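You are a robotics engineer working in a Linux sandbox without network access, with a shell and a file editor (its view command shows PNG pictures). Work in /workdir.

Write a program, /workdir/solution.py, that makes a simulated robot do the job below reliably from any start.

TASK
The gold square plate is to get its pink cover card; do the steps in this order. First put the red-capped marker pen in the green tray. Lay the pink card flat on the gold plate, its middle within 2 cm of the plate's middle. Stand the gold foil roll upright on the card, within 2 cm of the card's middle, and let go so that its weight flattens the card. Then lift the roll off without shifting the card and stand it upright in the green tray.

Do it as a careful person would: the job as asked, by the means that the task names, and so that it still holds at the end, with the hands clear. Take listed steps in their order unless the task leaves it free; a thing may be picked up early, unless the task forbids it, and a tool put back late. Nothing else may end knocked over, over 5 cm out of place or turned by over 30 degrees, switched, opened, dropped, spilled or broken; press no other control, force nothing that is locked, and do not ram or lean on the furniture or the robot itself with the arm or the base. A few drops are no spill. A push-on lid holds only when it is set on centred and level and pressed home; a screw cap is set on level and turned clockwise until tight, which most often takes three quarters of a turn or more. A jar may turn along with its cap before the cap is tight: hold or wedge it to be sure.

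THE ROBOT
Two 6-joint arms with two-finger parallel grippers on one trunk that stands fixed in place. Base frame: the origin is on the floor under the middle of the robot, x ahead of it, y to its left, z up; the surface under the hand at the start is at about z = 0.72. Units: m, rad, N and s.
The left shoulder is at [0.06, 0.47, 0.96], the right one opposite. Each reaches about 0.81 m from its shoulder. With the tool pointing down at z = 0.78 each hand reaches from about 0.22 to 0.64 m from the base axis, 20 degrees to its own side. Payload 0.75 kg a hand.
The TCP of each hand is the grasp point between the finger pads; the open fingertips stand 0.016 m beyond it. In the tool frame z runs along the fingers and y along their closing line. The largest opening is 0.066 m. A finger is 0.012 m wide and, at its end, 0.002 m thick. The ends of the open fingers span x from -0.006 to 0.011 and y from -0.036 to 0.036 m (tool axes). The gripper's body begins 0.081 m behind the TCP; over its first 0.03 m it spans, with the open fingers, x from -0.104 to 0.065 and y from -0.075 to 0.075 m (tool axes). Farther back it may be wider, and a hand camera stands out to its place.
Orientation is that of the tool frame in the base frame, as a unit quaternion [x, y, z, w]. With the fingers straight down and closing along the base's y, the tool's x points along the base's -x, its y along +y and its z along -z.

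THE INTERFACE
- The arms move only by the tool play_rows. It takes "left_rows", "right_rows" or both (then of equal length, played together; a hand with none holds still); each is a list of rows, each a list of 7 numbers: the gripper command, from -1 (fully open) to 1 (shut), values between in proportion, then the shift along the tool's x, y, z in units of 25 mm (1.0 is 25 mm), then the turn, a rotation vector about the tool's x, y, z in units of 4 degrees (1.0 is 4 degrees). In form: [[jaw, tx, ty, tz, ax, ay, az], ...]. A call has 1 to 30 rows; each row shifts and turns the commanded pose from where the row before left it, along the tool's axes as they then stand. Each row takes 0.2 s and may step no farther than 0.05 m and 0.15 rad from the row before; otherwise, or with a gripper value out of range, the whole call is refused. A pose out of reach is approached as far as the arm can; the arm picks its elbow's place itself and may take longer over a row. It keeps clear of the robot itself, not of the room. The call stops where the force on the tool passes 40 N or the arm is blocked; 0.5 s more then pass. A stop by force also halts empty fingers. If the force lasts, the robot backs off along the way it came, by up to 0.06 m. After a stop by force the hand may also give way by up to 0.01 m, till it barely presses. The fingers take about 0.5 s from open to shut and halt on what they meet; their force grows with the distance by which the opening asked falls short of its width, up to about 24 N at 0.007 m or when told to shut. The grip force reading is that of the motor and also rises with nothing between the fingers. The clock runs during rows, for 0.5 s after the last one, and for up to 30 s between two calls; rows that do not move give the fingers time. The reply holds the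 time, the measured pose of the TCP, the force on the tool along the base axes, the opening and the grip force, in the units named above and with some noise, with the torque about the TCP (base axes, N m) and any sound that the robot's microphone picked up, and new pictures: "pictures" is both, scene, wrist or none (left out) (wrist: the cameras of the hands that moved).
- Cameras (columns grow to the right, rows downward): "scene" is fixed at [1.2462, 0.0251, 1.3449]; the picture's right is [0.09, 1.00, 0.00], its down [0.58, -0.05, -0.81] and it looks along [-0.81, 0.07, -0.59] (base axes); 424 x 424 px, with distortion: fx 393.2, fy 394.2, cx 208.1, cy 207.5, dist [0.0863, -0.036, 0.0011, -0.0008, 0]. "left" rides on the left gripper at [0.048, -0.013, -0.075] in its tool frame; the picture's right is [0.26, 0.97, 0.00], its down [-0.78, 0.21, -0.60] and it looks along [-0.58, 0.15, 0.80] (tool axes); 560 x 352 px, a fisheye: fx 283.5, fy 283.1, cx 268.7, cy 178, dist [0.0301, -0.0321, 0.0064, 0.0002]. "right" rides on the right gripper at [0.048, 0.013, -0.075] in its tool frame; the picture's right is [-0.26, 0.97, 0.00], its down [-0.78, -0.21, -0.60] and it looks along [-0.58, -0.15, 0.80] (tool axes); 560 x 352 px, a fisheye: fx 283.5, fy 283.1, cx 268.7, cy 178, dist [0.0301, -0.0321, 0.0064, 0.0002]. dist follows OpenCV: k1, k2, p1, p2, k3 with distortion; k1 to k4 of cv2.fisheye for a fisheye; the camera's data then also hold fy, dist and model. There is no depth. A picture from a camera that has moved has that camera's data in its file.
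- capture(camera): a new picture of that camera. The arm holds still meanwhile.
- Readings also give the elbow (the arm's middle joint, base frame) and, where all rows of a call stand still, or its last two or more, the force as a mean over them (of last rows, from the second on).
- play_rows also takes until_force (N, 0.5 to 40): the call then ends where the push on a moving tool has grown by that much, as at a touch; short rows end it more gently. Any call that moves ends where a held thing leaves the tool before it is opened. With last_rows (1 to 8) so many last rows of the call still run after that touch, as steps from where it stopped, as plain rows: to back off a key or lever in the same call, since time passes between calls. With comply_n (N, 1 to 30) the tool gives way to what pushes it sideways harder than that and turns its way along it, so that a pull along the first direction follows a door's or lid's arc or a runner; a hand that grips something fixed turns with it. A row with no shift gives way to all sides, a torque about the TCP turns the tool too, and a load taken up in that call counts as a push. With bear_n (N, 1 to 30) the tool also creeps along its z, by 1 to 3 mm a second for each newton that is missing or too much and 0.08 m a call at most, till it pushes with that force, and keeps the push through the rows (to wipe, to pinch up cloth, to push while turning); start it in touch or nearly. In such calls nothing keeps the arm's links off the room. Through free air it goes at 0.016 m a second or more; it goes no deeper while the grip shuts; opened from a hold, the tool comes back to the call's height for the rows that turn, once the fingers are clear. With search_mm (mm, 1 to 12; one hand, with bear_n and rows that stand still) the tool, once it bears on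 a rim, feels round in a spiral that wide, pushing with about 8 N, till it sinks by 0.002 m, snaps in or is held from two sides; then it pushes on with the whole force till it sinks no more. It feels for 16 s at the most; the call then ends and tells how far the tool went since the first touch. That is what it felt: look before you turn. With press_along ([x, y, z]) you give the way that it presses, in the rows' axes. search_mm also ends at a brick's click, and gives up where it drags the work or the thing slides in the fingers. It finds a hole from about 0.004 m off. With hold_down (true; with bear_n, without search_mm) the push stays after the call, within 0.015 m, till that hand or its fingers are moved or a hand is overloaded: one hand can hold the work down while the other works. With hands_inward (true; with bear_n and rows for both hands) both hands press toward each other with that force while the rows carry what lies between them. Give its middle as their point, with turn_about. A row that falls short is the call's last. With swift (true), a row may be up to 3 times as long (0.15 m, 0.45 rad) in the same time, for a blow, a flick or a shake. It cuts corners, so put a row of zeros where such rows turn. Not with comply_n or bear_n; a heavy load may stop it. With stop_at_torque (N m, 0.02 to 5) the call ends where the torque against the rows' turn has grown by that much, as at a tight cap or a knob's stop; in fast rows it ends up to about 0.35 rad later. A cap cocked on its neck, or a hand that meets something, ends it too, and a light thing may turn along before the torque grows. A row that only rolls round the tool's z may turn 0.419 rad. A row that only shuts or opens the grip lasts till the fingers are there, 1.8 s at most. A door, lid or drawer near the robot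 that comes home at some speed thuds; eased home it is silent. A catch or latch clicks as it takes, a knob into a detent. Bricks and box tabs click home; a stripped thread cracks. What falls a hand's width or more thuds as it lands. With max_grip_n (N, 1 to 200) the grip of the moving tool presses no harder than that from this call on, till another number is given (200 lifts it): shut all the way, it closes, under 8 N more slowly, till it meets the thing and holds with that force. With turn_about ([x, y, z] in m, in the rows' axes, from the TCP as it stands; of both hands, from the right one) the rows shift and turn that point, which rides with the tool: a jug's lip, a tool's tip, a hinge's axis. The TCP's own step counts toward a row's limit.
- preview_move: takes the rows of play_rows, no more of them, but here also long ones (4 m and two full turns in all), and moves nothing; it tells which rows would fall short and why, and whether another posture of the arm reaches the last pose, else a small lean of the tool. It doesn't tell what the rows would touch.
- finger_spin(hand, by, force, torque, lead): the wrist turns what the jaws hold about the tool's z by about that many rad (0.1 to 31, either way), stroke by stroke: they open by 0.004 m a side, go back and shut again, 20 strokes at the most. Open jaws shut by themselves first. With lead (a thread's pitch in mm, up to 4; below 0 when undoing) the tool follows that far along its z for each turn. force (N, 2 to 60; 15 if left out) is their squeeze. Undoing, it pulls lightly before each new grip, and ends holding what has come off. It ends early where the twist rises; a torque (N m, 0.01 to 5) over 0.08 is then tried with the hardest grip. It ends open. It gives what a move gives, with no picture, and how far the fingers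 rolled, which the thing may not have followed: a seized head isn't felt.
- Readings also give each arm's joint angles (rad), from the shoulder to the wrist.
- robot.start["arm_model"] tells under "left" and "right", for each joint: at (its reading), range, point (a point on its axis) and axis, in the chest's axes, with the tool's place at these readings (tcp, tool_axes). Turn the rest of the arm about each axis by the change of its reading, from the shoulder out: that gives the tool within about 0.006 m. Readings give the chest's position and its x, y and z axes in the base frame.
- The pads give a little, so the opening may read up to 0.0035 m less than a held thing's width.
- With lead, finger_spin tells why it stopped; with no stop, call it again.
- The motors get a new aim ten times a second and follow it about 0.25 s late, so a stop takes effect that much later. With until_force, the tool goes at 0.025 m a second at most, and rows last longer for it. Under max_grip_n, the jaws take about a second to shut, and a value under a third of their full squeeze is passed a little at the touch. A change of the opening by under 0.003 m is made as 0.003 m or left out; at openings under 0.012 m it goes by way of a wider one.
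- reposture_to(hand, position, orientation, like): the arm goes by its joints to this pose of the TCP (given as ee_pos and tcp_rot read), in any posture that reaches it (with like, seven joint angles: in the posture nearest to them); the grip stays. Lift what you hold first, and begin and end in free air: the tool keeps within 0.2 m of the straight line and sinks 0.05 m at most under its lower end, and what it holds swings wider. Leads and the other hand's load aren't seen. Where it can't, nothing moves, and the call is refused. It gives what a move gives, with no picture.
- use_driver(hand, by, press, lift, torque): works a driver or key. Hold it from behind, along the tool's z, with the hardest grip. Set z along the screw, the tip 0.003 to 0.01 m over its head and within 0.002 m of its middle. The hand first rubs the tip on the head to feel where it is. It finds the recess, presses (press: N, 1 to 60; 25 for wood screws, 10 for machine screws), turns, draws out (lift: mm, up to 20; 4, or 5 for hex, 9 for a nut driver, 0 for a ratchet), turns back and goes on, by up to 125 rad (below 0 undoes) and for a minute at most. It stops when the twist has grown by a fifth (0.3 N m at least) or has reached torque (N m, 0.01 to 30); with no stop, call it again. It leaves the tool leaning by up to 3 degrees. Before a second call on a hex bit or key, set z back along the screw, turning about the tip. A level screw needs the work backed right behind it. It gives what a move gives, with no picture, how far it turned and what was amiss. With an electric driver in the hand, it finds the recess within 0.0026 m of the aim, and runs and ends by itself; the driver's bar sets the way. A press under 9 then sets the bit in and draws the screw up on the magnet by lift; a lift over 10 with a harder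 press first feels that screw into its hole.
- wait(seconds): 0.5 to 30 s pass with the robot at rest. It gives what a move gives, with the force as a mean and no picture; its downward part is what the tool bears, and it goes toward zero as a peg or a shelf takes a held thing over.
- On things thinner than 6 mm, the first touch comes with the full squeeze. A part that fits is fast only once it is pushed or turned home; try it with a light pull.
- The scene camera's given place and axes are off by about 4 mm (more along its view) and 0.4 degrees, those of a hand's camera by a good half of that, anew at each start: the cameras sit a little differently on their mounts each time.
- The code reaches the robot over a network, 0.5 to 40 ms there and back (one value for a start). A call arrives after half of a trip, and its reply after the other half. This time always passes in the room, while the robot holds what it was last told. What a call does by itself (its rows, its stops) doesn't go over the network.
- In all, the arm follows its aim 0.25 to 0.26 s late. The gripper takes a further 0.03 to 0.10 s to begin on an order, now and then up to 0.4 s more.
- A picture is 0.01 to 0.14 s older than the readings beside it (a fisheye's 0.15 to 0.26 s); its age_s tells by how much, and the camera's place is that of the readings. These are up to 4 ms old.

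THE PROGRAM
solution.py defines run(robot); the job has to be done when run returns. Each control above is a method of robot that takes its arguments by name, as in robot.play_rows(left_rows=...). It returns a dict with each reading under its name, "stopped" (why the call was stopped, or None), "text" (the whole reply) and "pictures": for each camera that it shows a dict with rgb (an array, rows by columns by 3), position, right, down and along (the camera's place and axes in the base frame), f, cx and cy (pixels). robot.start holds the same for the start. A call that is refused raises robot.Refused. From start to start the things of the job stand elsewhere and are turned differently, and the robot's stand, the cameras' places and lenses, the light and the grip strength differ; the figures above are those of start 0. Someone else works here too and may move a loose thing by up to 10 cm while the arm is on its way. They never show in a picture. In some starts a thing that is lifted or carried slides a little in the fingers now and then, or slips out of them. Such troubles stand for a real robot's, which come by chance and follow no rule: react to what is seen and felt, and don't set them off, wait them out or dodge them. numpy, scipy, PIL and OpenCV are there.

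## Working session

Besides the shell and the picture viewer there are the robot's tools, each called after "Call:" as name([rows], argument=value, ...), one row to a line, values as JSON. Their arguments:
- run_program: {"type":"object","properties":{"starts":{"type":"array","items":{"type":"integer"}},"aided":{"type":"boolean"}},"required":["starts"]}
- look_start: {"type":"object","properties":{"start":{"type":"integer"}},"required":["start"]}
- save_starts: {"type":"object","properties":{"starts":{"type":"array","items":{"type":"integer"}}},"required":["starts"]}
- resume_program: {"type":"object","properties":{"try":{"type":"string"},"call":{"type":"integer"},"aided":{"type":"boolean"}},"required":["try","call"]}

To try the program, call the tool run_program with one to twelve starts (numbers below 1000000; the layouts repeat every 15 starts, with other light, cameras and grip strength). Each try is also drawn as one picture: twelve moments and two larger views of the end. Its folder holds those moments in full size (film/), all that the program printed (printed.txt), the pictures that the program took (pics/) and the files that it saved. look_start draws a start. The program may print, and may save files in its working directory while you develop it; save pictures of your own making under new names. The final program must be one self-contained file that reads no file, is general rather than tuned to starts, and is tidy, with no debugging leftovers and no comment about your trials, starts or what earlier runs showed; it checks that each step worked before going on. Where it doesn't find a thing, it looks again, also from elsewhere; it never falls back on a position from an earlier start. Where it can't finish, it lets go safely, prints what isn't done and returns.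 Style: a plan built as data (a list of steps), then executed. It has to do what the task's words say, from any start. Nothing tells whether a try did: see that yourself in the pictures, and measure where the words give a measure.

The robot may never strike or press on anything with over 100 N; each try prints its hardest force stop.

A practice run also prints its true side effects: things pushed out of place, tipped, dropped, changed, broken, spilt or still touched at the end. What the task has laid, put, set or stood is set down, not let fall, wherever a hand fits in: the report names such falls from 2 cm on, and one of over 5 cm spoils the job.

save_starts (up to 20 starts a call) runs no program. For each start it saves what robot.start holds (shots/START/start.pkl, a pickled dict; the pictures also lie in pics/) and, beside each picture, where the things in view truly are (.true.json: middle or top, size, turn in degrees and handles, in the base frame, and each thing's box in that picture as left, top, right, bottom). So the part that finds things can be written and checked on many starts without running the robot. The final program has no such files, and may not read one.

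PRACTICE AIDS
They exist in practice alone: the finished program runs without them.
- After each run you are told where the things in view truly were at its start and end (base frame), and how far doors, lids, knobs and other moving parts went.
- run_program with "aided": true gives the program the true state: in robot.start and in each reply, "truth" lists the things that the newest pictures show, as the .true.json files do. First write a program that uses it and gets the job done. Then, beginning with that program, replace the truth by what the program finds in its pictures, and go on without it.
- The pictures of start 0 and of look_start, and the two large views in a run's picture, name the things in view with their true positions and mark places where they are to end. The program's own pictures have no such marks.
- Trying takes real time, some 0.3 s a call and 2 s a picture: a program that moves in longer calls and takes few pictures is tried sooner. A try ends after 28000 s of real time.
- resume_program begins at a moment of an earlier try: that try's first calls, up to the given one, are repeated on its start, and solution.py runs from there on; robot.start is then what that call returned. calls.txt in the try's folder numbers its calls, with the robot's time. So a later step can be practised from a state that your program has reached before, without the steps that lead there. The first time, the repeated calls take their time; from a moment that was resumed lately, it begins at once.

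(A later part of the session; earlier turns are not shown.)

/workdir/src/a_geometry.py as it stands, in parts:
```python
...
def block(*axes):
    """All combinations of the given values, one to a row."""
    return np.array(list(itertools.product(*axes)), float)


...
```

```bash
        heading, dip, spin = block(bearing(roll.R[:, 2]) + np.array([0, np.pi]), deg([35, 42, 50]), (0, np.pi)).T
        middle, cost = roll.p - 0.003 * UP, 0 * dip
    return Pose(middle, pointing(heading, dip, spin)) @ Pose(-PAD), cost


def upright(roll):
    return abs(roll.R[2, 2]) > np.cos(deg(10))


def seated(name, inside):
    """A thing's pose in the tool frame once the jaws have centred it and squared it to their faces."""
    axis = inside.R[:, AXIS.get(name, 2)]
    squared = unit(axis * [1, 0, 1]) if name in AXIS else np.array([0, np.sign(axis[1]), 0])
    return inside.moved([0, -inside.p[1], 0], np.cross(axis, squared))


def spun(rests, costs, angles, extra, things):
    """A round thing may be set down turned about x: the pen to any side, the roll on either end."""
    index, turn = block(range(len(costs)), range(len(angles))).astype(int).T
    return rests[index] @ Pose(R=rot_x(angles[turn])), costs[index] + np.array(extra)[turn]


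def leaned(rests, costs, things):
    """The card is brought down tilted, on its far edge, as the hand is too deep to hold it level so low."""
    index, side, tilt = block(range(len(costs)), range(4), deg([26, 30, 35, 41])).T
    index, half = index.astype(int), SHAPES['card'].half
    outward = rot_z(side * np.pi / 2)
    edge = outward[..., 0] * half
    R = outward @ rot_y(tilt) @ np.swapaxes(outward, 1, 2)
    cards = rests[index] @ Pose(edge, R) @ Pose(-edge)
    points = cards.place(block(np.linspace(-1, 1, 21), np.linspace(-1, 1, 13), [-1]) * half)
    plate = things['plate']
    over_plate = gap('plate', plate, points * [1, 1, 0] + plate.p * UP) < 0.002
    spare = (points[..., 2] - np.where(over_plate, span('plate', plate)[1], TABLE)).min(1)
    return cards.moved(-spare[:, None] * UP), costs[index] + ((tilt - deg(24)) / deg(12)) ** 2


# opening: on the way in and out; widths: what a true hold reads; press: how far past touch it is set down;
# slide: how far it may shift in the hand, along and about the tool's axes.
Handling = namedtuple('Handling', 'grips attitudes opening widths press slide')
HANDLING = {
    'pen': Handling(pen_grips, partial(spun, angles=deg([0, -12, 12, -24, 24]), extra=[0, 0.4, 0.4, 1.2, 1.2]),
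                    0.040, (0.011, 0.021), 0.002, np.r_[0.006, 0.0007, 0.003, deg([2, 8, 2])]),
    'card': Handling(card_grips, leaned, OPEN, (0.0004, 0.0035), 0.0, np.r_[0.005, 0.001, 0.005, deg([1.5, 6, 1.5])]),
    'roll': Handling(roll_grips, partial(spun, angles=deg([0, 180]), extra=[0, 0]),
                     OPEN, (0.048, 0.060), 0.004, np.r_[0.005, 0.0007, 0.005, deg([1.5, 8, 1.5])]),
}
APPROACH, HOVER = 0.08, 0.025


def backed_off(name, hands, distance):
    """The hand drawn back from a thing that it has let go: level from under the card, else along the fingers."""
    return hands.moved(-distance * unit(hands.R[..., 2] * [1, 1, name != 'card']))


# ---------------------------------------------------------------- places: resting poses with their costs

def standing(name, spots, yaws):
    index, yaw = block(range(len(spots)), yaws).T
    return Pose(spots[index.astype(int)] + SHAPES[name].half[2] * UP, rot_z(yaw))


def on_middle_of(bearer, things, name, arm):
    rests = standing(name, np.array([[*things[bearer].p[:2], span(bearer, things[bearer])[1]]]), deg(range(0, 360, 8)))
    return rests, excess(room_round(name, rests, things, bearer, 'plate'), 0.02, -0.015)


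def inside_tray(things, name, arm):
    tray = things['tray']
    spots = tray.place(block(np.linspace(-0.072, 0.072, 9), np.linspace(-0.038, 0.038, 5), [TRAY_FLOOR - tray.p[2]]))
    rests = standing(name, spots, tray.yaw + deg(range(0, 360, 15)))
    room = room_round(name, rests, things)
    cost = excess(room, 0.028, -0.016)
    if name == 'pen':
        cost += 0.6 * np.clip(1 - np.abs(((tray.p - rests.p) * rests.R[..., 1]).sum(1)) / 0.04, 0, 1)
    fits = (room > 0.009) & in_tray(things, rests.place(BODY[name])).all(1)
    return rests[fits], cost[fits]


def within_reach_of(other_arm, table, things, name, arm):
    """Bare table that the other arm reaches, for what this arm cannot take all the way."""
    spots, room = table
    need = SHAPES[name].half[0] + 0.015
    fits = (room > need) & (apart(spots, other_arm.shoulder) < 0.69) & (apart(spots, arm.shoulder) < 0.72)
    rests = standing(name, spots[fits], deg(range(0, 360, 15)))
    reach = 0.69
    if name == 'pen':
        reach = 0.59 + 0.08 * np.cos(rests.yaw - bearing(rests.p - other_arm.shoulder)) ** 4
    short = reach - apart(rests.p, other_arm.shoulder)
    cost = (excess(short, 0.07, -0.05) + excess(np.repeat(room[fits], 24), need + 0.04, -0.03)
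            + excess(room_round(name, rests, things), 0.07, -0.04) + 2 * apart(rests.p, things[name].p))
    return rests[short > 0], cost[short > 0]


# ---------------------------------------------------------------- choosing among them

def room_to(things, points, *ignored):
    """The least distance of each set of points from the things and from the shelf on the robot's stand."""
    shelf = np.stack([points[..., 0] - 0.19, np.abs(points[..., 1]) - 0.6, points[..., 2] - 0.83], -1)
    gaps = [gap(name, pose, points) for name, pose in things.items() if name not in ignored]
    return np.min(gaps + [norm(np.maximum(shelf, 0))], 0).min(-1)


def room_round(name, poses, things, *ignored):
    return room_to(things, poses.place(SURFACE[name]), name, *ignored)


def hand_room(hands, opening, things, name):
    """The room round the hand; its fingers may come up to the named thing and down to the table."""
    body = hands.place(BODY_POINTS)
    return np.minimum.reduce([room_to(things, hands.place(finger_points(opening)), name), room_to(things, body) - 0.004,
                              body[..., 2].min(-1) - TABLE - 0.004])


def cramped(room):
    return np.where(room > 0.006, excess(room, 0.022, -0.012), np.inf)


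def cheapest(costs, added, bound=np.inf):
    """The index and total of the cheapest choice, working out the added cost only where it can matter."""
    order, best = np.argsort(costs), None
    for first in range(0, len(order), 40):
        batch = order[first:first + 40]
        batch = batch[costs[batch] < bound]
        if len(batch) == 0:
            break
        totals = costs[batch] + added(batch)
        if totals.min() < bound:
            best, bound = batch[totals.argmin()], totals.min()
    return best, bound


def choose_release(arm, branch, start, name, inside, targets, things, bound=np.inf):
    """The best pose for the hand that holds a thing so to set it down, or None, and its cost."""
    poses, costs = targets
    hands = poses @ inside.inv()
    usable = hands.R[:, 2, 2] < -0.2
    hands, costs = hands[usable], costs[usable]
    q = arm.solve(hands, branch)
    costs = costs + arm.strain(q) + 0.25 * norm(np.nan_to_num(q) - start)
    others = {other: pose for other, pose in things.items() if other != name}

    def added(batch):
        hand = hands[batch]
        ways = [backed_off(name, hand, 0.03), backed_off(name, hand, 0.065), hand.moved(HOVER * UP)]
        postures = [arm.solve(way, branch) for way in ways]
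        strain = np.max([arm.strain(p) + 1e3 * (np.abs(p - q[batch]).max(1) > 1) for p in postures], 0)
        opening, bearer = HANDLING[name].opening, 'plate' if name == 'card' else None
        return 0.5 * strain + cramped(np.min([hand_room(way, opening, others, bearer) for way in [hand, *ways[:2]]], 0))

    best, cost = cheapest(costs, added, bound)
    return None if best is None else hands[best], cost


Route = namedtuple('Route', 'cost arm branch grip place')


def choose_route(arm, name, place, things):
    """The best grip by which this arm can take a thing to a place, or None."""
    handling, best = HANDLING[name], Route(50.0, *[None] * 4)
    targets = handling.attitudes(*place(things, name, arm), things=things)
    grips, grip_costs = handling.grips(things, arm)
    ways = [grips, grips @ Pose([0, 0, -APPROACH / 2]), grips @ Pose([0, 0, -APPROACH]), grips.moved(HOVER * UP)]
    choices = []
    for branch in (1, -1):
        postures = np.array([arm.solve(way, branch) for way in ways])
        strain = arm.strain(postures)
        costs = grip_costs + strain[0] + 0.5 * strain[1:].max(0)
        usable = np.flatnonzero(np.isfinite(costs) & (np.ptp(postures, axis=0).max(1) < 1))
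        costs = costs[usable] + cramped(np.min([hand_room(way[usable], handling.opening, things, name)
                                                for way in ways[:3]], 0, initial=1.0))
        choices += [(cost, branch, i, postures[0, i]) for cost, i in zip(costs, usable)]
    for cost, branch, i, q in sorted(choices, key=lambda choice: choice[0]):
        if cost >= best.cost:
            break
        inside = seated(name, grips[i].inv() @ things[name])
        release, more = choose_release(arm, branch, q, name, inside, targets, things, best.cost - cost)
        if release is not None:
            best = Route(cost + more, arm, branch, grips[i], place)
    return best if best.arm else None


def choose_path(arm, goal, things, load):
    """Joint angles from here to the goal, no higher than is needed to clear all things; load is in the tool frame."""
    points = np.vstack([finger_points(max(arm.width, arm.opening)), BODY_POINTS, load])
    margin = 0.02 if len(load) else 0.035
    ends = np.array([arm.q, goal])
    heights = arm.pose_at(ends).p[:, 2]

    def room(q):
        placed = arm.pose_at(q).place(points)
        return np.minimum(room_to(things, placed), placed[..., 2].min(-1) - TABLE - 0.005)

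    def steps(a, b):
        way = arm.pose_at(np.linspace(a, b, 9)).p
        return max(norm(np.diff(way, axis=0)).sum() / 0.03, np.abs(b - a)[3:].sum() / 0.11, np.abs(b - a).max() / 0.1)

    start_room, goal_room = np.minimum(room(ends) - 0.005, margin)
    best, best_spare = None, -np.inf
    for top in np.arange(0.95 if goal[WRIST] * arm.branch < 0 else heights.min(), 1.12, 0.015):
        a, b = arm.at_height(ends, np.maximum(heights, top))
        shares = eased(steps(a, b))
        across = arm.at_height(a + np.outer(shares, b - a), np.maximum(heights[0] + shares * np.diff(heights), top))
        up, down = (np.linspace(c, d, int(steps(c, d) * 1.5 + 1.5))[1:] for c, d in ((arm.q, a), (b, goal)))
        path = np.vstack([up, across, down, goal])
        tool = arm.pose_at(path).p
        needed = np.minimum(start_room + 0.25 * norm(tool - arm.pose.p), goal_room + 0.25 * norm(tool - tool[-1]))
        spare = (room(path) - np.minimum(needed, margin)).min()
        if spare >= 0:
            return path
        if spare > best_spare:
            best, best_spare = path, spare
    if best_spare < -0.01:
        raise Trouble(f'the {arm.side} arm has no free way')
    return best


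EOF
python3 - <<'EOF'
s=open('/workdir/src/a_geometry.py').read()
s=s.replace("AXIS = {","""SURFACE = {'pen': turned([(along, 0.009) for along in np.linspace(-0.0675, 0.0675, 10)], 4)[:, [2, 0, 1]],
           'card': block(np.linspace(-0.0635, 0.0635, 7), np.linspace(-0.038, 0.038, 5), [0]),
           'roll': turned([(along, 0.028) for along in np.linspace(-0.0415, 0.0415, 4)], 12)}
AXIS = {""")
open('/workdir/src/a_geometry.py','w').write(s)
EOF
cat > dev/t_plan.py <<'EOF'
import sys, pickle, json, time, types
exec(''.join(open(f'src/{f}.py').read() for f in ('a_geometry','b_vision','c_arm','d_planner')))
from PIL import Image
np.set_printoptions(linewidth=200, suppress=True, precision=2)
N={'tray':'tray','card':'lot card','roll':'foil roll','plate':'blanking plate','pen':'marker pen'}
tiles=[]
for s in range(int(sys.argv[1]),int(sys.argv[2])):
    st=pickle.load(open(f'shots/{s}/start.pkl','rb')); rb=types.SimpleNamespace(start=st)
    T={t['name']:t for t in json.load(open(f'shots/{s}/pics/000_scene.true.json'))['things']}
    P={n:Pose(T[N[n]]['centre'],rot_z(deg(T[N[n]]['yaw']))) for n in N}
    arms=[Arm(rb,'left'),Arm(rb,'right')]
    pic=st['pictures']['scene']; v=View(pic,picture_pose(pic),[b for a in arms for b in a.bodies()]); table=bare_table(v,P)
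    im=(255*(pic['rgb']/255)**0.7).astype(np.uint8)
    cv2.drawContours(im,cv2.findContours(v.hidden.astype(np.uint8),cv2.RETR_LIST,cv2.CHAIN_APPROX_NONE)[0],-1,(0,0,255),1)
    for u,r in zip(v.lens.pixels(v.camera.local(table[0])),table[1]):
        if r>0: cv2.circle(im,tuple(np.round(u).astype(int)),1,(0,255,255) if r>0.083 else (255,255,0) if r>0.043 else (255,0,0),-1)
    tiles.append(im)
    print('layout',s)
    for name,place in (('pen',inside_tray),('card',partial(on_middle_of,'plate')),('roll',partial(on_middle_of,'card')),('roll',inside_tray)):
        for hop in range(2):
            t0=time.time(); rs=[r for r in (choose_route(a,name,place,P) for a in arms) if r]; relay=not rs
            if relay: rs=[r for r in (choose_route(a,name,partial(within_reach_of,b,table),P) for a,b in (arms,arms[::-1])) if r]
            if not rs: print('   ',name,'NO ROUTE'); break
            r=min(rs,key=lambda r:r.cost); inside=seated(name,r.grip.inv()@P[name]); q=r.arm.solve(r.grip,r.branch)
            rel,c=choose_release(r.arm,r.branch,q,name,inside,HANDLING[name].attitudes(*r.place(P,name,r.arm),things=P),P)
            loc=P[name].inv()@r.grip
            print(f'    {name:5s}{"relay" if relay else "     "} {r.arm.side:5s} {time.time()-t0:.1f}s cost {r.cost:.1f} ({c:.1f}) dip {np.degrees(np.arcsin(-r.grip.R[2,2])):.0f}>{np.degrees(np.arcsin(-rel.R[2,2])):.0f} rel.head {np.degrees(bearing(loc.R[:,2])):4.0f}',(loc.p*1000).round(),q,r.arm.solve(rel,r.branch),(rel@inside).p)
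            P[name]=rel@inside
            if name=='card': P[name]=Pose(P['plate'].p+0.0055*UP,rot_z(P[name].yaw))
            if name=='pen': P[name]=Pose(P[name].p,rot_z(P[name].yaw))
            if not relay: break
while len(tiles)%4: tiles.append(tiles[0]*0)
Image.fromarray(np.vstack([np.hstack(tiles[i:i+4]) for i in range(0,len(tiles),4)])).save('pics/table.png')
EOF
time python3 dev/t_plan.py 0 15
```

```text
layout 0
    pen        right 0.6s cost 3.8 (1.8) dip 57>58 rel.head  164 [29. -1.  7.] [ 1.1   1.09  0.97 -0.41  0.57 -2.78] [ 0.65  1.12  0.89 -0.45  0.69 -2.24] [ 0.65 -0.12  0.73]
    card       left  0.3s cost 2.1 (0.4) dip 11>24 rel.head   20 [-61. -20.  19.] [-0.17  1.07  1.18 -1.56 -1.25  2.48] [ 0.36  0.96  1.42 -1.3  -0.74  2.22] [0.61 0.08 0.75]
    roll       left  0.1s cost 0.3 (0.3) dip 60>60 rel.head   95 [ 0. -1. 23.] [ 0.3   0.95  1.06 -0.37  0.69  0.71] [ 0.64  1.04  0.84 -0.15  0.75  0.29] [0.61 0.09 0.77]
    roll relay left  0.4s cost 1.0 (0.9) dip 60>60 rel.head   80 [-0. -1. 23.] [ 0.59  1.03  0.86  0.08  0.73 -0.15] [ 1.01  0.99  0.98  0.17  0.66 -0.31] [ 0.39 -0.1   0.76]
    roll       right 0.4s cost 0.8 (0.7) dip 52>52 rel.head  -80 [-0.  2. 23.] [ 0.59  0.8   1.43  0.75  1.12 -2.09] [ 0.37  1.08  0.85  0.39  0.62 -0.61] [ 0.69 -0.18  0.76]
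layout 1
    pen        right 0.8s cost 2.1 (0.8) dip 65>65 rel.head  158 [21. -2. 12.] [ 1.    1.12  0.85  0.31  0.82 -1.16] [ 0.56  1.06  0.96  0.45  1.26 -2.4 ] [ 0.46 -0.1   0.73]
    card       left  0.3s cost 1.1 (0.3) dip 6>26 rel.head  180 [61. -4. 10.] [ 0.28  0.82  2.01 -0.11 -1.15  1.6 ] [ 0.18  0.66  2.26 -0.81 -0.96  1.74] [0.49 0.23 0.75]
    roll       left  0.1s cost 0.3 (0.2) dip 60>60 rel.head  132 [ 0. -0. 23.] [ 0.19  0.97  1.03  0.56  0.93 -1.32] [ 0.3   0.71  1.51  0.62  1.03 -1.95] [0.49 0.23 0.77]
    roll       left  0.4s cost 1.8 (1.6) dip 52>52 rel.head  -80 [-0.  2. 23.] [ 0.76  0.69  1.62 -0.85  0.95  2.01] [ 1.13  1.08  0.85 -0.42  0.63  0.66] [ 0.4  -0.13  0.76]
layout 2
    pen        right 0.3s cost 0.5 (0.5) dip 78>78 rel.head   -0 [-6. -0.  8.] [0.84 0.95 1.16 0.22 0.94 1.97] [0.37 1.05 0.94 0.2  1.05 2.04] [ 0.6  -0.22  0.73]
    card       left  0.4s cost 1.3 (0.4) dip 6>26 rel.head  180 [61. -4. 10.] [ 0.03  0.91  1.73  1.18  1.66 -1.1 ] [ 0.3   1.06  1.19  1.43  0.99 -0.53] [0.58 0.08 0.75]
    roll       left  0.2s cost 0.5 (0.5) dip 60>60 rel.head  -16 [-1.  0. 23.] [ 0.93  0.56  1.87 -0.64  0.95  2.24] [ 0.72  0.98  0.96 -0.4   0.79  0.81] [0.58 0.09 0.77]
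    roll relay left  0.3s cost 2.2 (2.1) dip 60>60 rel.head  -68 [-0.  0. 23.] [ 0.56  0.96  1.    0.35  0.74 -0.69] [ 0.79  0.98  1.    0.31  0.7  -0.58] [ 0.49 -0.02  0.76]
    roll       right 0.2s cost 0.8 (0.8) dip 70>70 rel.head   50 [ 1.  1. 23.] [ 0.8   0.95  1.02  0.03  0.83 -0.09] [ 0.32  0.89  1.11  0.05  0.79 -0.12] [ 0.64 -0.27  0.76]
layout 3
    pen        right 0.3s cost 1.5 (0.8) dip 65>65 rel.head  158 [ 8. -1.  8.] [0.89 1.1  0.9  0.3  0.78 2.02] [0.42 1.03 1.04 0.22 0.67 2.25] [ 0.63 -0.18  0.73]
    card       left  0.3s cost 1.0 (0.2) dip 6>26 rel.head    0 [-61.   4.  10.] [ 0.05  0.85  1.9  -0.6  -1.14  1.79] [ 0.3   0.77  1.9  -0.75 -0.73  1.92] [0.58 0.18 0.75]
    roll       left  0.1s cost 0.1 (0.1) dip 70>70 rel.head   14 [ 1.  0. 23.] [ 0.27  0.92  1.07  0.04  0.8  -0.1 ] [ 0.5   0.83  1.22  0.05  0.75 -0.13] [0.58 0.18 0.77]
    roll relay left  0.7s cost 0.9 (0.9) dip 70>70 rel.head   -2 [ 1. -0. 23.] [ 0.46  0.84  1.19  0.19  0.8  -0.52] [ 1.03  0.74  1.44  0.3   0.69 -0.78] [ 0.31 -0.02  0.76]
    roll       right 0.5s cost 0.3 (0.3) dip 60>60 rel.head -140 [ 0.  0. 23.] [ 0.87  0.75  1.46  0.66  0.94 -1.8 ] [ 0.47  0.99  0.96  0.5   0.88 -1.11] [ 0.59 -0.12  0.76]
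layout 4Traceback (most recent call last):
  File "/workdir/dev/t_plan.py", line 22, in <module>
    if relay: rs=[r for r in (choose_route(a,name,partial(within_reach_of,b,table),P) for a,b in (arms,arms[::-1])) if r]
                             ^^^^^^^^^^^^^^^^^^^^^^^^^^^^^^^^^^^^^^^^^^^^^^^^^^^^^^^^^^^^^^^^^^^^^^^^^^^^^^^^^^^^^^
  File "/workdir/dev/t_plan.py", line 22, in <genexpr>
    if relay: rs=[r for r in (choose_route(a,name,partial(within_reach_of,b,table),P) for a,b in (arms,arms[::-1])) if r]
                              ~~~~~~~~~~~~^^^^^^^^^^^^^^^^^^^^^^^^^^^^^^^^^^^^^^^^^^^
  File "<string>", line 992, in choose_route
  File "<string>", line 916, in within_reach_of
  File "<string>", line 890, in standing
ValueError: not enough values to unpack (expected 2, got 0)

real	0m7.575s
user	0m7.927s
sys	0m0.162s
```

```bash
cd /workdir && sed -i 's/return np.array(list(itertools.product(\*axes)), float)$/return np.array(list(itertools.product(*axes)), float).reshape(-1, len(axes))/' src/a_geometry.py && python3 dev/t_plan.py 3 15 | cut -c1-200
```

```text
layout 3
    pen        right 0.3s cost 1.5 (0.8) dip 65>65 rel.head  158 [ 8. -1.  8.] [0.89 1.1  0.9  0.3  0.78 2.02] [0.42 1.03 1.04 0.22 0.67 2.25] [ 0.63 -0.18  0.73]
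    card       left  0.3s cost 1.0 (0.2) dip 6>26 rel.head    0 [-61.   4.  10.] [ 0.05  0.85  1.9  -0.6  -1.14  1.79] [ 0.3   0.77  1.9  -0.75 -0.73  1.92] [0.58 0.18 0.75]
    roll       left  0.1s cost 0.1 (0.1) dip 70>70 rel.head   14 [ 1.  0. 23.] [ 0.27  0.92  1.07  0.04  0.8  -0.1 ] [ 0.5   0.83  1.22  0.05  0.75 -0.13] [0.58 0.18 0.77]
    roll relay left  0.6s cost 0.9 (0.9) dip 70>70 rel.head   -2 [ 1. -0. 23.] [ 0.46  0.84  1.19  0.19  0.8  -0.52] [ 1.03  0.74  1.44  0.3   0.69 -0.78] [ 0.31 -0.02  0.76]
    roll       right 0.5s cost 0.3 (0.3) dip 60>60 rel.head -140 [ 0.  0. 23.] [ 0.87  0.75  1.46  0.66  0.94 -1.8 ] [ 0.47  0.99  0.96  0.5   0.88 -1.11] [ 0.59 -0.12  0.76]
layout 4
    pen NO ROUTE
    card       left  0.3s cost 2.4 (0.5) dip 11>26 rel.head  150 [ 57. -20.  18.] [ 0.55  1.09  1.15  1.4  -1.05  0.66] [ 1.03  1.01  1.28  1.43 -0.7   0.88] [ 0.55 -0.01  0.75]
    roll       left  0.0s cost 0.6 (0.4) dip 52>52 rel.head  131 [ 1. -1. 23.] [ 0.3   1.07  0.88 -0.49  0.64  0.78] [ 0.88  1.08  0.83 -0.49  0.7   0.8 ] [ 0.55 -0.02  0.77]
    roll       right 0.2s cost 0.5 (0.4) dip 60>60 rel.head -178 [ 1.  0. 23.] [ 0.79  1.    0.92 -0.2   0.72  0.39] [ 0.71  0.67  1.62 -0.72  0.66  1.49] [ 0.51 -0.19  0.76]
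layout 5
    pen  relay left  0.6s cost 1.9 (1.9) dip 78>78 rel.head  180 [ 6. -0.  8.] [ 0.52  0.78  1.52 -0.28  0.81 -1.61] [ 1.05  0.83  1.41 -0.21  1.02 -0.92] [0.33 0.08 0.73]
    pen        right 0.5s cost 0.8 (0.6) dip 78>78 rel.head  180 [-2. -0. 10.] [ 1.12  1.1   0.85 -0.02  0.99  0.08] [ 0.54  0.99  1.05 -0.09  0.9   0.4 ] [ 0.57 -0.18  0.73]
    card       left  0.3s cost 1.2 (0.3) dip 6>26 rel.head  180 [61. -4. 10.] [-0.31  0.82  2.02 -1.01 -1.3   1.83] [ 0.35  0.76  1.96 -1.06 -0.87  1.98] [0.49 0.12 0.75]
    roll       left  0.1s cost 0.2 (0.2) dip 70>70 rel.head -113 [-0. -1. 23.] [ 0.18  0.72  1.48 -0.35  0.71  0.94] [ 0.75  0.73  1.41 -0.34  0.77  0.95] [0.49 0.13 0.77]
    roll relay left  0.8s cost 0.5 (0.4) dip 70>70 rel.head  148 [-1.  1. 23.] [ 0.56  0.8   1.26  0.39  0.98 -1.4 ] [ 0.8   0.66  1.58  0.45  0.86 -1.62] [0.35 0.08 0.76]
    roll       right 0.4s cost 0.2 (0.2) dip 70>70 rel.head  -30 [ 1. -1. 23.] [ 1.09  0.94  1.02 -0.02  0.83  0.05] [ 0.39  0.88  1.13  0.03  0.78 -0.08] [ 0.62 -0.23  0.76]
layout 6
    pen        right 0.3s cost 0.5 (0.5) dip 90>90 rel.head  180 [-4.  0.  8.] [ 0.88  0.99  1.05  0.    1.1  -0.29] [ 0.4   0.77  1.5   0.    0.87 -0.79] [ 0.5  -0.29  0.73]
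    card       left  0.2s cost 1.2 (0.2) dip 6>26 rel.head   10 [-61.   1.  10.] [ 0.14  1.02  1.42 -1.03 -1.04  2.16] [ 0.44  0.85  1.67 -1.15 -0.75  2.12] [0.53 0.06 0.75]
    roll       left  0.0s cost 0.4 (0.2) dip 52>52 rel.head   16 [-2. -0. 23.] [ 0.35  1.04  0.94  0.54  0.64 -0.88] [ 0.56  0.89  1.21  0.77  0.72 -1.35] [0.53 0.07 0.77]
    roll       right 0.2s cost 2.0 (0.8) dip 45>45 rel.head  126 [ 2. -2. 22.] [ 0.93  1.13  0.78 -0.55  0.56  0.78] [ 0.49  0.96  1.16 -0.67  1.49  2.3 ] [ 0.53 -0.36  0.76]
layout 7
    pen  relay left  0.4s cost 2.6 (2.6) dip 78>78 rel.head   -0 [-6.  0.  8.] [0.55 0.9  1.27 0.02 1.18 0.09] [ 0.92  0.97  1.13 -0.21  1.14 -1.07] [0.41 0.08 0.73]
    pen        right 0.5s cost 1.1 (0.6) dip 67>67 rel.head    0 [-0.  0. 10.] [ 1.    1.12  0.84  0.03  0.78 -0.06] [ 0.53  1.06  0.96 -0.09  0.73  0.22] [ 0.62 -0.16  0.73]
    card       left  0.3s cost 1.7 (0.8) dip 6>26 rel.head   -0 [-61.   4.  10.] [-0.05  0.83  1.98 -0.82 -1.23  1.81] [ 0.78  0.95  1.42  1.19 -0.61  0.77] [0.64 0.09 0.75]
    roll       left  0.1s cost 0.6 (0.4) dip 52>52 rel.head   91 [ 0. -2. 23.] [ 0.49  0.92  1.18 -0.77  1.04  1.77] [ 0.66  1.05  0.88 -0.44  0.64  0.71] [0.63 0.09 0.77]
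    roll relay left  0.3s cost 1.0 (0.8) dip 52>52 rel.head   94 [ 0. -2. 23.] [ 0.67  1.06  0.85 -0.48  0.68  0.79] [ 1.12  0.98  1.06 -0.67  0.66  1.11] [ 0.41 -0.08  0.76]
    roll       right 0.4s cost 0.7 (0.5) dip 52>52 rel.head -130 [ 1.  1. 23.] [ 0.61  0.76  1.52  0.87  0.89 -1.89] [ 0.51  1.08  0.85  0.47  0.66 -0.76] [ 0.63 -0.09  0.76]
layout 8
    pen NO ROUTE
    card       left  0.3s cost 1.6 (0.5) dip 11>30 rel.head  170 [60. -7. 18.] [ 0.66  1.09  1.15 -1.44  1.42 -2.48] [ 1.08  0.96  1.33 -1.04  1.39 -2.32] [0.47 0.17 0.76]
    roll       left  0.1s cost 0.2 (0.2) dip 70>70 rel.head   70 [ 0.  1. 23.] [ 0.14  0.89  1.14  0.3   0.88 -0.9 ] [ 0.54  0.63  1.61  0.41  0.72 -1.18] [0.47 0.17 0.77]
    roll       left  0.5s cost 1.1 (1.0) dip 52>52 rel.head -168 [ 2.  0. 23.] [ 0.89  0.77  1.44 -0.77  1.08  2.02] [ 0.95  1.11  0.79 -0.27  0.62  0.42] [ 0.49 -0.08  0.76]
layout 9
    pen        left  0.4s cost 2.7 (1.8) dip 58>58 rel.head  180 [28.  0.  6.] [ 0.94  0.83  1.54 -0.19  1.31 -0.25] [0.71 1.13 0.88 0.38 0.65 2.46] [ 0.54 -0.02  0.73]
    card       left  0.3s cost 1.3 (0.4) dip 11>26 rel.head   -0 [-61.   4.  18.] [ 0.52  0.72  2.1   0.9  -1.17  1.32] [ 0.72  0.74  1.99  1.75 -1.15  1.11] [0.5  0.4  0.75]
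    roll       left  0.1s cost 0.2 (0.2) dip 60>60 rel.head   52 [-0. -0. 23.] [ 0.35  0.9   1.16 -0.58  1.15  1.84] [ 0.38  0.68  1.56 -0.52  1.18  2.25] [0.49 0.4  0.77]
    roll       left  0.4s cost 2.0 (1.8) dip 52>52 rel.head   40 [-1. -1. 23.] [ 0.44  0.68  1.63 -0.71  1.14  2.25] [ 0.82  1.01  0.98 -0.61  0.68  1.02] [0.57 0.04 0.76]
layout 10
    pen        right 0.2s cost 0.7 (0.7) dip 78>78 rel.head   -0 [ 2.  0. 10.] [ 0.8   0.75  1.57  0.09  0.62 -0.31] [ 0.4   1.05  0.93  0.09  0.96 -0.43] [ 0.61 -0.22  0.73]
    card       left  0.2s cost 1.0 (0.2) dip 6>26 rel.head  180 [61. -4. 10.] [ 0.27  0.94  1.63  0.03 -0.9   1.55] [ 0.64  0.73  2.04  0.01 -0.75  1.57] [0.53 0.12 0.75]
    roll       left  0.0s cost 1.1 (0.4) dip 52>52 rel.head  164 [ 2. -0. 23.] [ 0.21  1.12  0.78  0.33  0.63 -0.52] [ 0.44  0.86  1.27  0.81  0.9  -1.65] [0.53 0.12 0.77]
    roll relay left  0.7s cost 0.9 (0.9) dip 70>70 rel.head -104 [-0. -1. 23.] [ 0.72  0.83  1.21 -0.3   0.86  0.89] [ 0.98  0.69  1.54 -0.37  0.69  0.99] [0.39 0.06 0.76]
    roll       right 0.5s cost 0.3 (0.3) dip 60>60 rel.head  -60 [-0.  0. 23.] [ 1.1   0.91  1.15 -0.45  0.68  0.87] [ 0.42  1.02  0.91 -0.3   0.75  0.59] [ 0.68 -0.24  0.76]
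layout 11
    pen NO ROUTE
    card       left  0.3s cost 1.1 (0.3) dip 6>26 rel.head    0 [-61.   4.  10.] [-0.05  1.01  1.46 -1.3  -1.23  2.22] [ 0.03  0.8   1.81 -1.53 -1.01  2.17] [0.54 0.23 0.75]
    roll       left  0.1s cost 0.2 (0.2) dip 60>60 rel.head    3 [-1. -0. 23.] [ 0.23  0.96  1.06  0.52  0.83 -1.12] [ 0.27  0.72  1.48  0.67  0.86 -1.64] [0.54 0.24 0.77]
    roll       left  0.6s cost 3.1 (2.7) dip 45>45 rel.head  128 [ 2. -2. 22.] [ 0.72  0.8   1.47 -0.97  1.01  2.02] [ 1.19  1.13  0.8  -0.55  0.54  0.77] [ 0.37 -0.17  0.76]
layout 12
    pen        left  0.4s cost 3.0 (2.2) dip 65>65 rel.head   22 [-8. -1.  8.] [1.06 1.06 0.99 0.2  1.49 0.  ] [0.65 1.13 0.82 0.16 0.77 2.36] [0.57 0.04 0.73]
    card       left  0.3s cost 1.2 (0.3) dip 11>26 rel.head  180 [61. -4. 18.] [-0.07  0.81  1.82  0.94  1.68 -1.16] [ 0.42  0.95  1.43  1.04  1.44 -0.84] [0.34 0.1  0.75]
    roll       left  0.2s cost 0.2 (0.2) dip 60>60 rel.head   21 [-1. -0. 23.] [ 0.85  0.5   1.97 -0.46  1.06  2.56] [ 1.12  0.7   1.54 -0.58  1.1   2.09] [0.35 0.1  0.77]
    roll       left  0.4s cost 1.5 (1.5) dip 60>60 rel.head -126 [ 0.  0. 23.] [ 0.7   0.56  1.8   0.77  0.74 -1.79] [ 0.54  1.02  0.91  0.26  0.73 -0.5 ] [0.61 0.1  0.76]
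layout 13
    pen NO ROUTE
    card       left  0.2s cost 1.3 (0.5) dip 6>26 rel.head  180 [61. -4. 10.] [ 0.35  0.93  1.68 -0.08 -0.93  1.61] [ 0.43  0.93  1.48 -1.13 -0.62  2.31] [0.61 0.07 0.75]
    roll       left  0.0s cost 0.5 (0.2) dip 52>52 rel.head  164 [ 2. -0. 23.] [ 0.31  1.07  0.87  0.41  0.61 -0.65] [ 0.54  1.01  0.96  0.52  0.64 -0.85] [0.6  0.07 0.77]
    roll relay left  0.3s cost 1.1 (0.9) dip 52>52 rel.head -146 [ 1.  1. 23.] [ 0.73  1.02  0.93 -0.55  0.67  0.9 ] [ 1.15  0.83  1.38 -0.85  0.88  1.76] [0.39 0.02 0.76]
    roll       right 0.7s cost 0.1 (0.1) dip 70>70 rel.head -100 [-0. -1. 23.] [ 0.99  0.83  1.25 -0.06  0.72  0.16] [ 0.58  0.81  1.27 -0.04  0.71  0.1 ] [ 0.55 -0.15  0.76]
layout 14
    pen        left  0.2s cost 2.2 (1.1) dip 65>65 rel.head   22 [-8. -1.  8.] [ 0.    0.32  2.54 -0.29  0.7  -0.61] [ 0.16  0.76  1.49 -0.57  0.82 -1.98] [0.6  0.47 0.73]
    card       left  0.3s cost 1.3 (0.4) dip 11>26 rel.head   -0 [-61.   4.  18.] [-1.57  0.75  1.81  1.02  1.69 -1.08] [-0.69  0.78  1.71  0.57  1.66 -1.2 ] [0.35 0.53 0.75]
    roll       left  0.2s cost 0.2 (0.2) dip 70>70 rel.head  -39 [ 1. -1. 23.] [-1.07  0.42  1.97  0.31  1.02 -2.49] [-0.39  0.24  2.25  0.32  0.92 -2.55] [0.35 0.54 0.77]
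    roll       left  0.3s cost 0.5 (0.5) dip 60>60 rel.head -168 [ 1.  0. 23.] [ 0.06  0.28  2.25 -0.52  0.99  2.53] [ 0.19  0.87  1.11 -0.56  0.97  1.33] [0.67 0.44 0.76]
```

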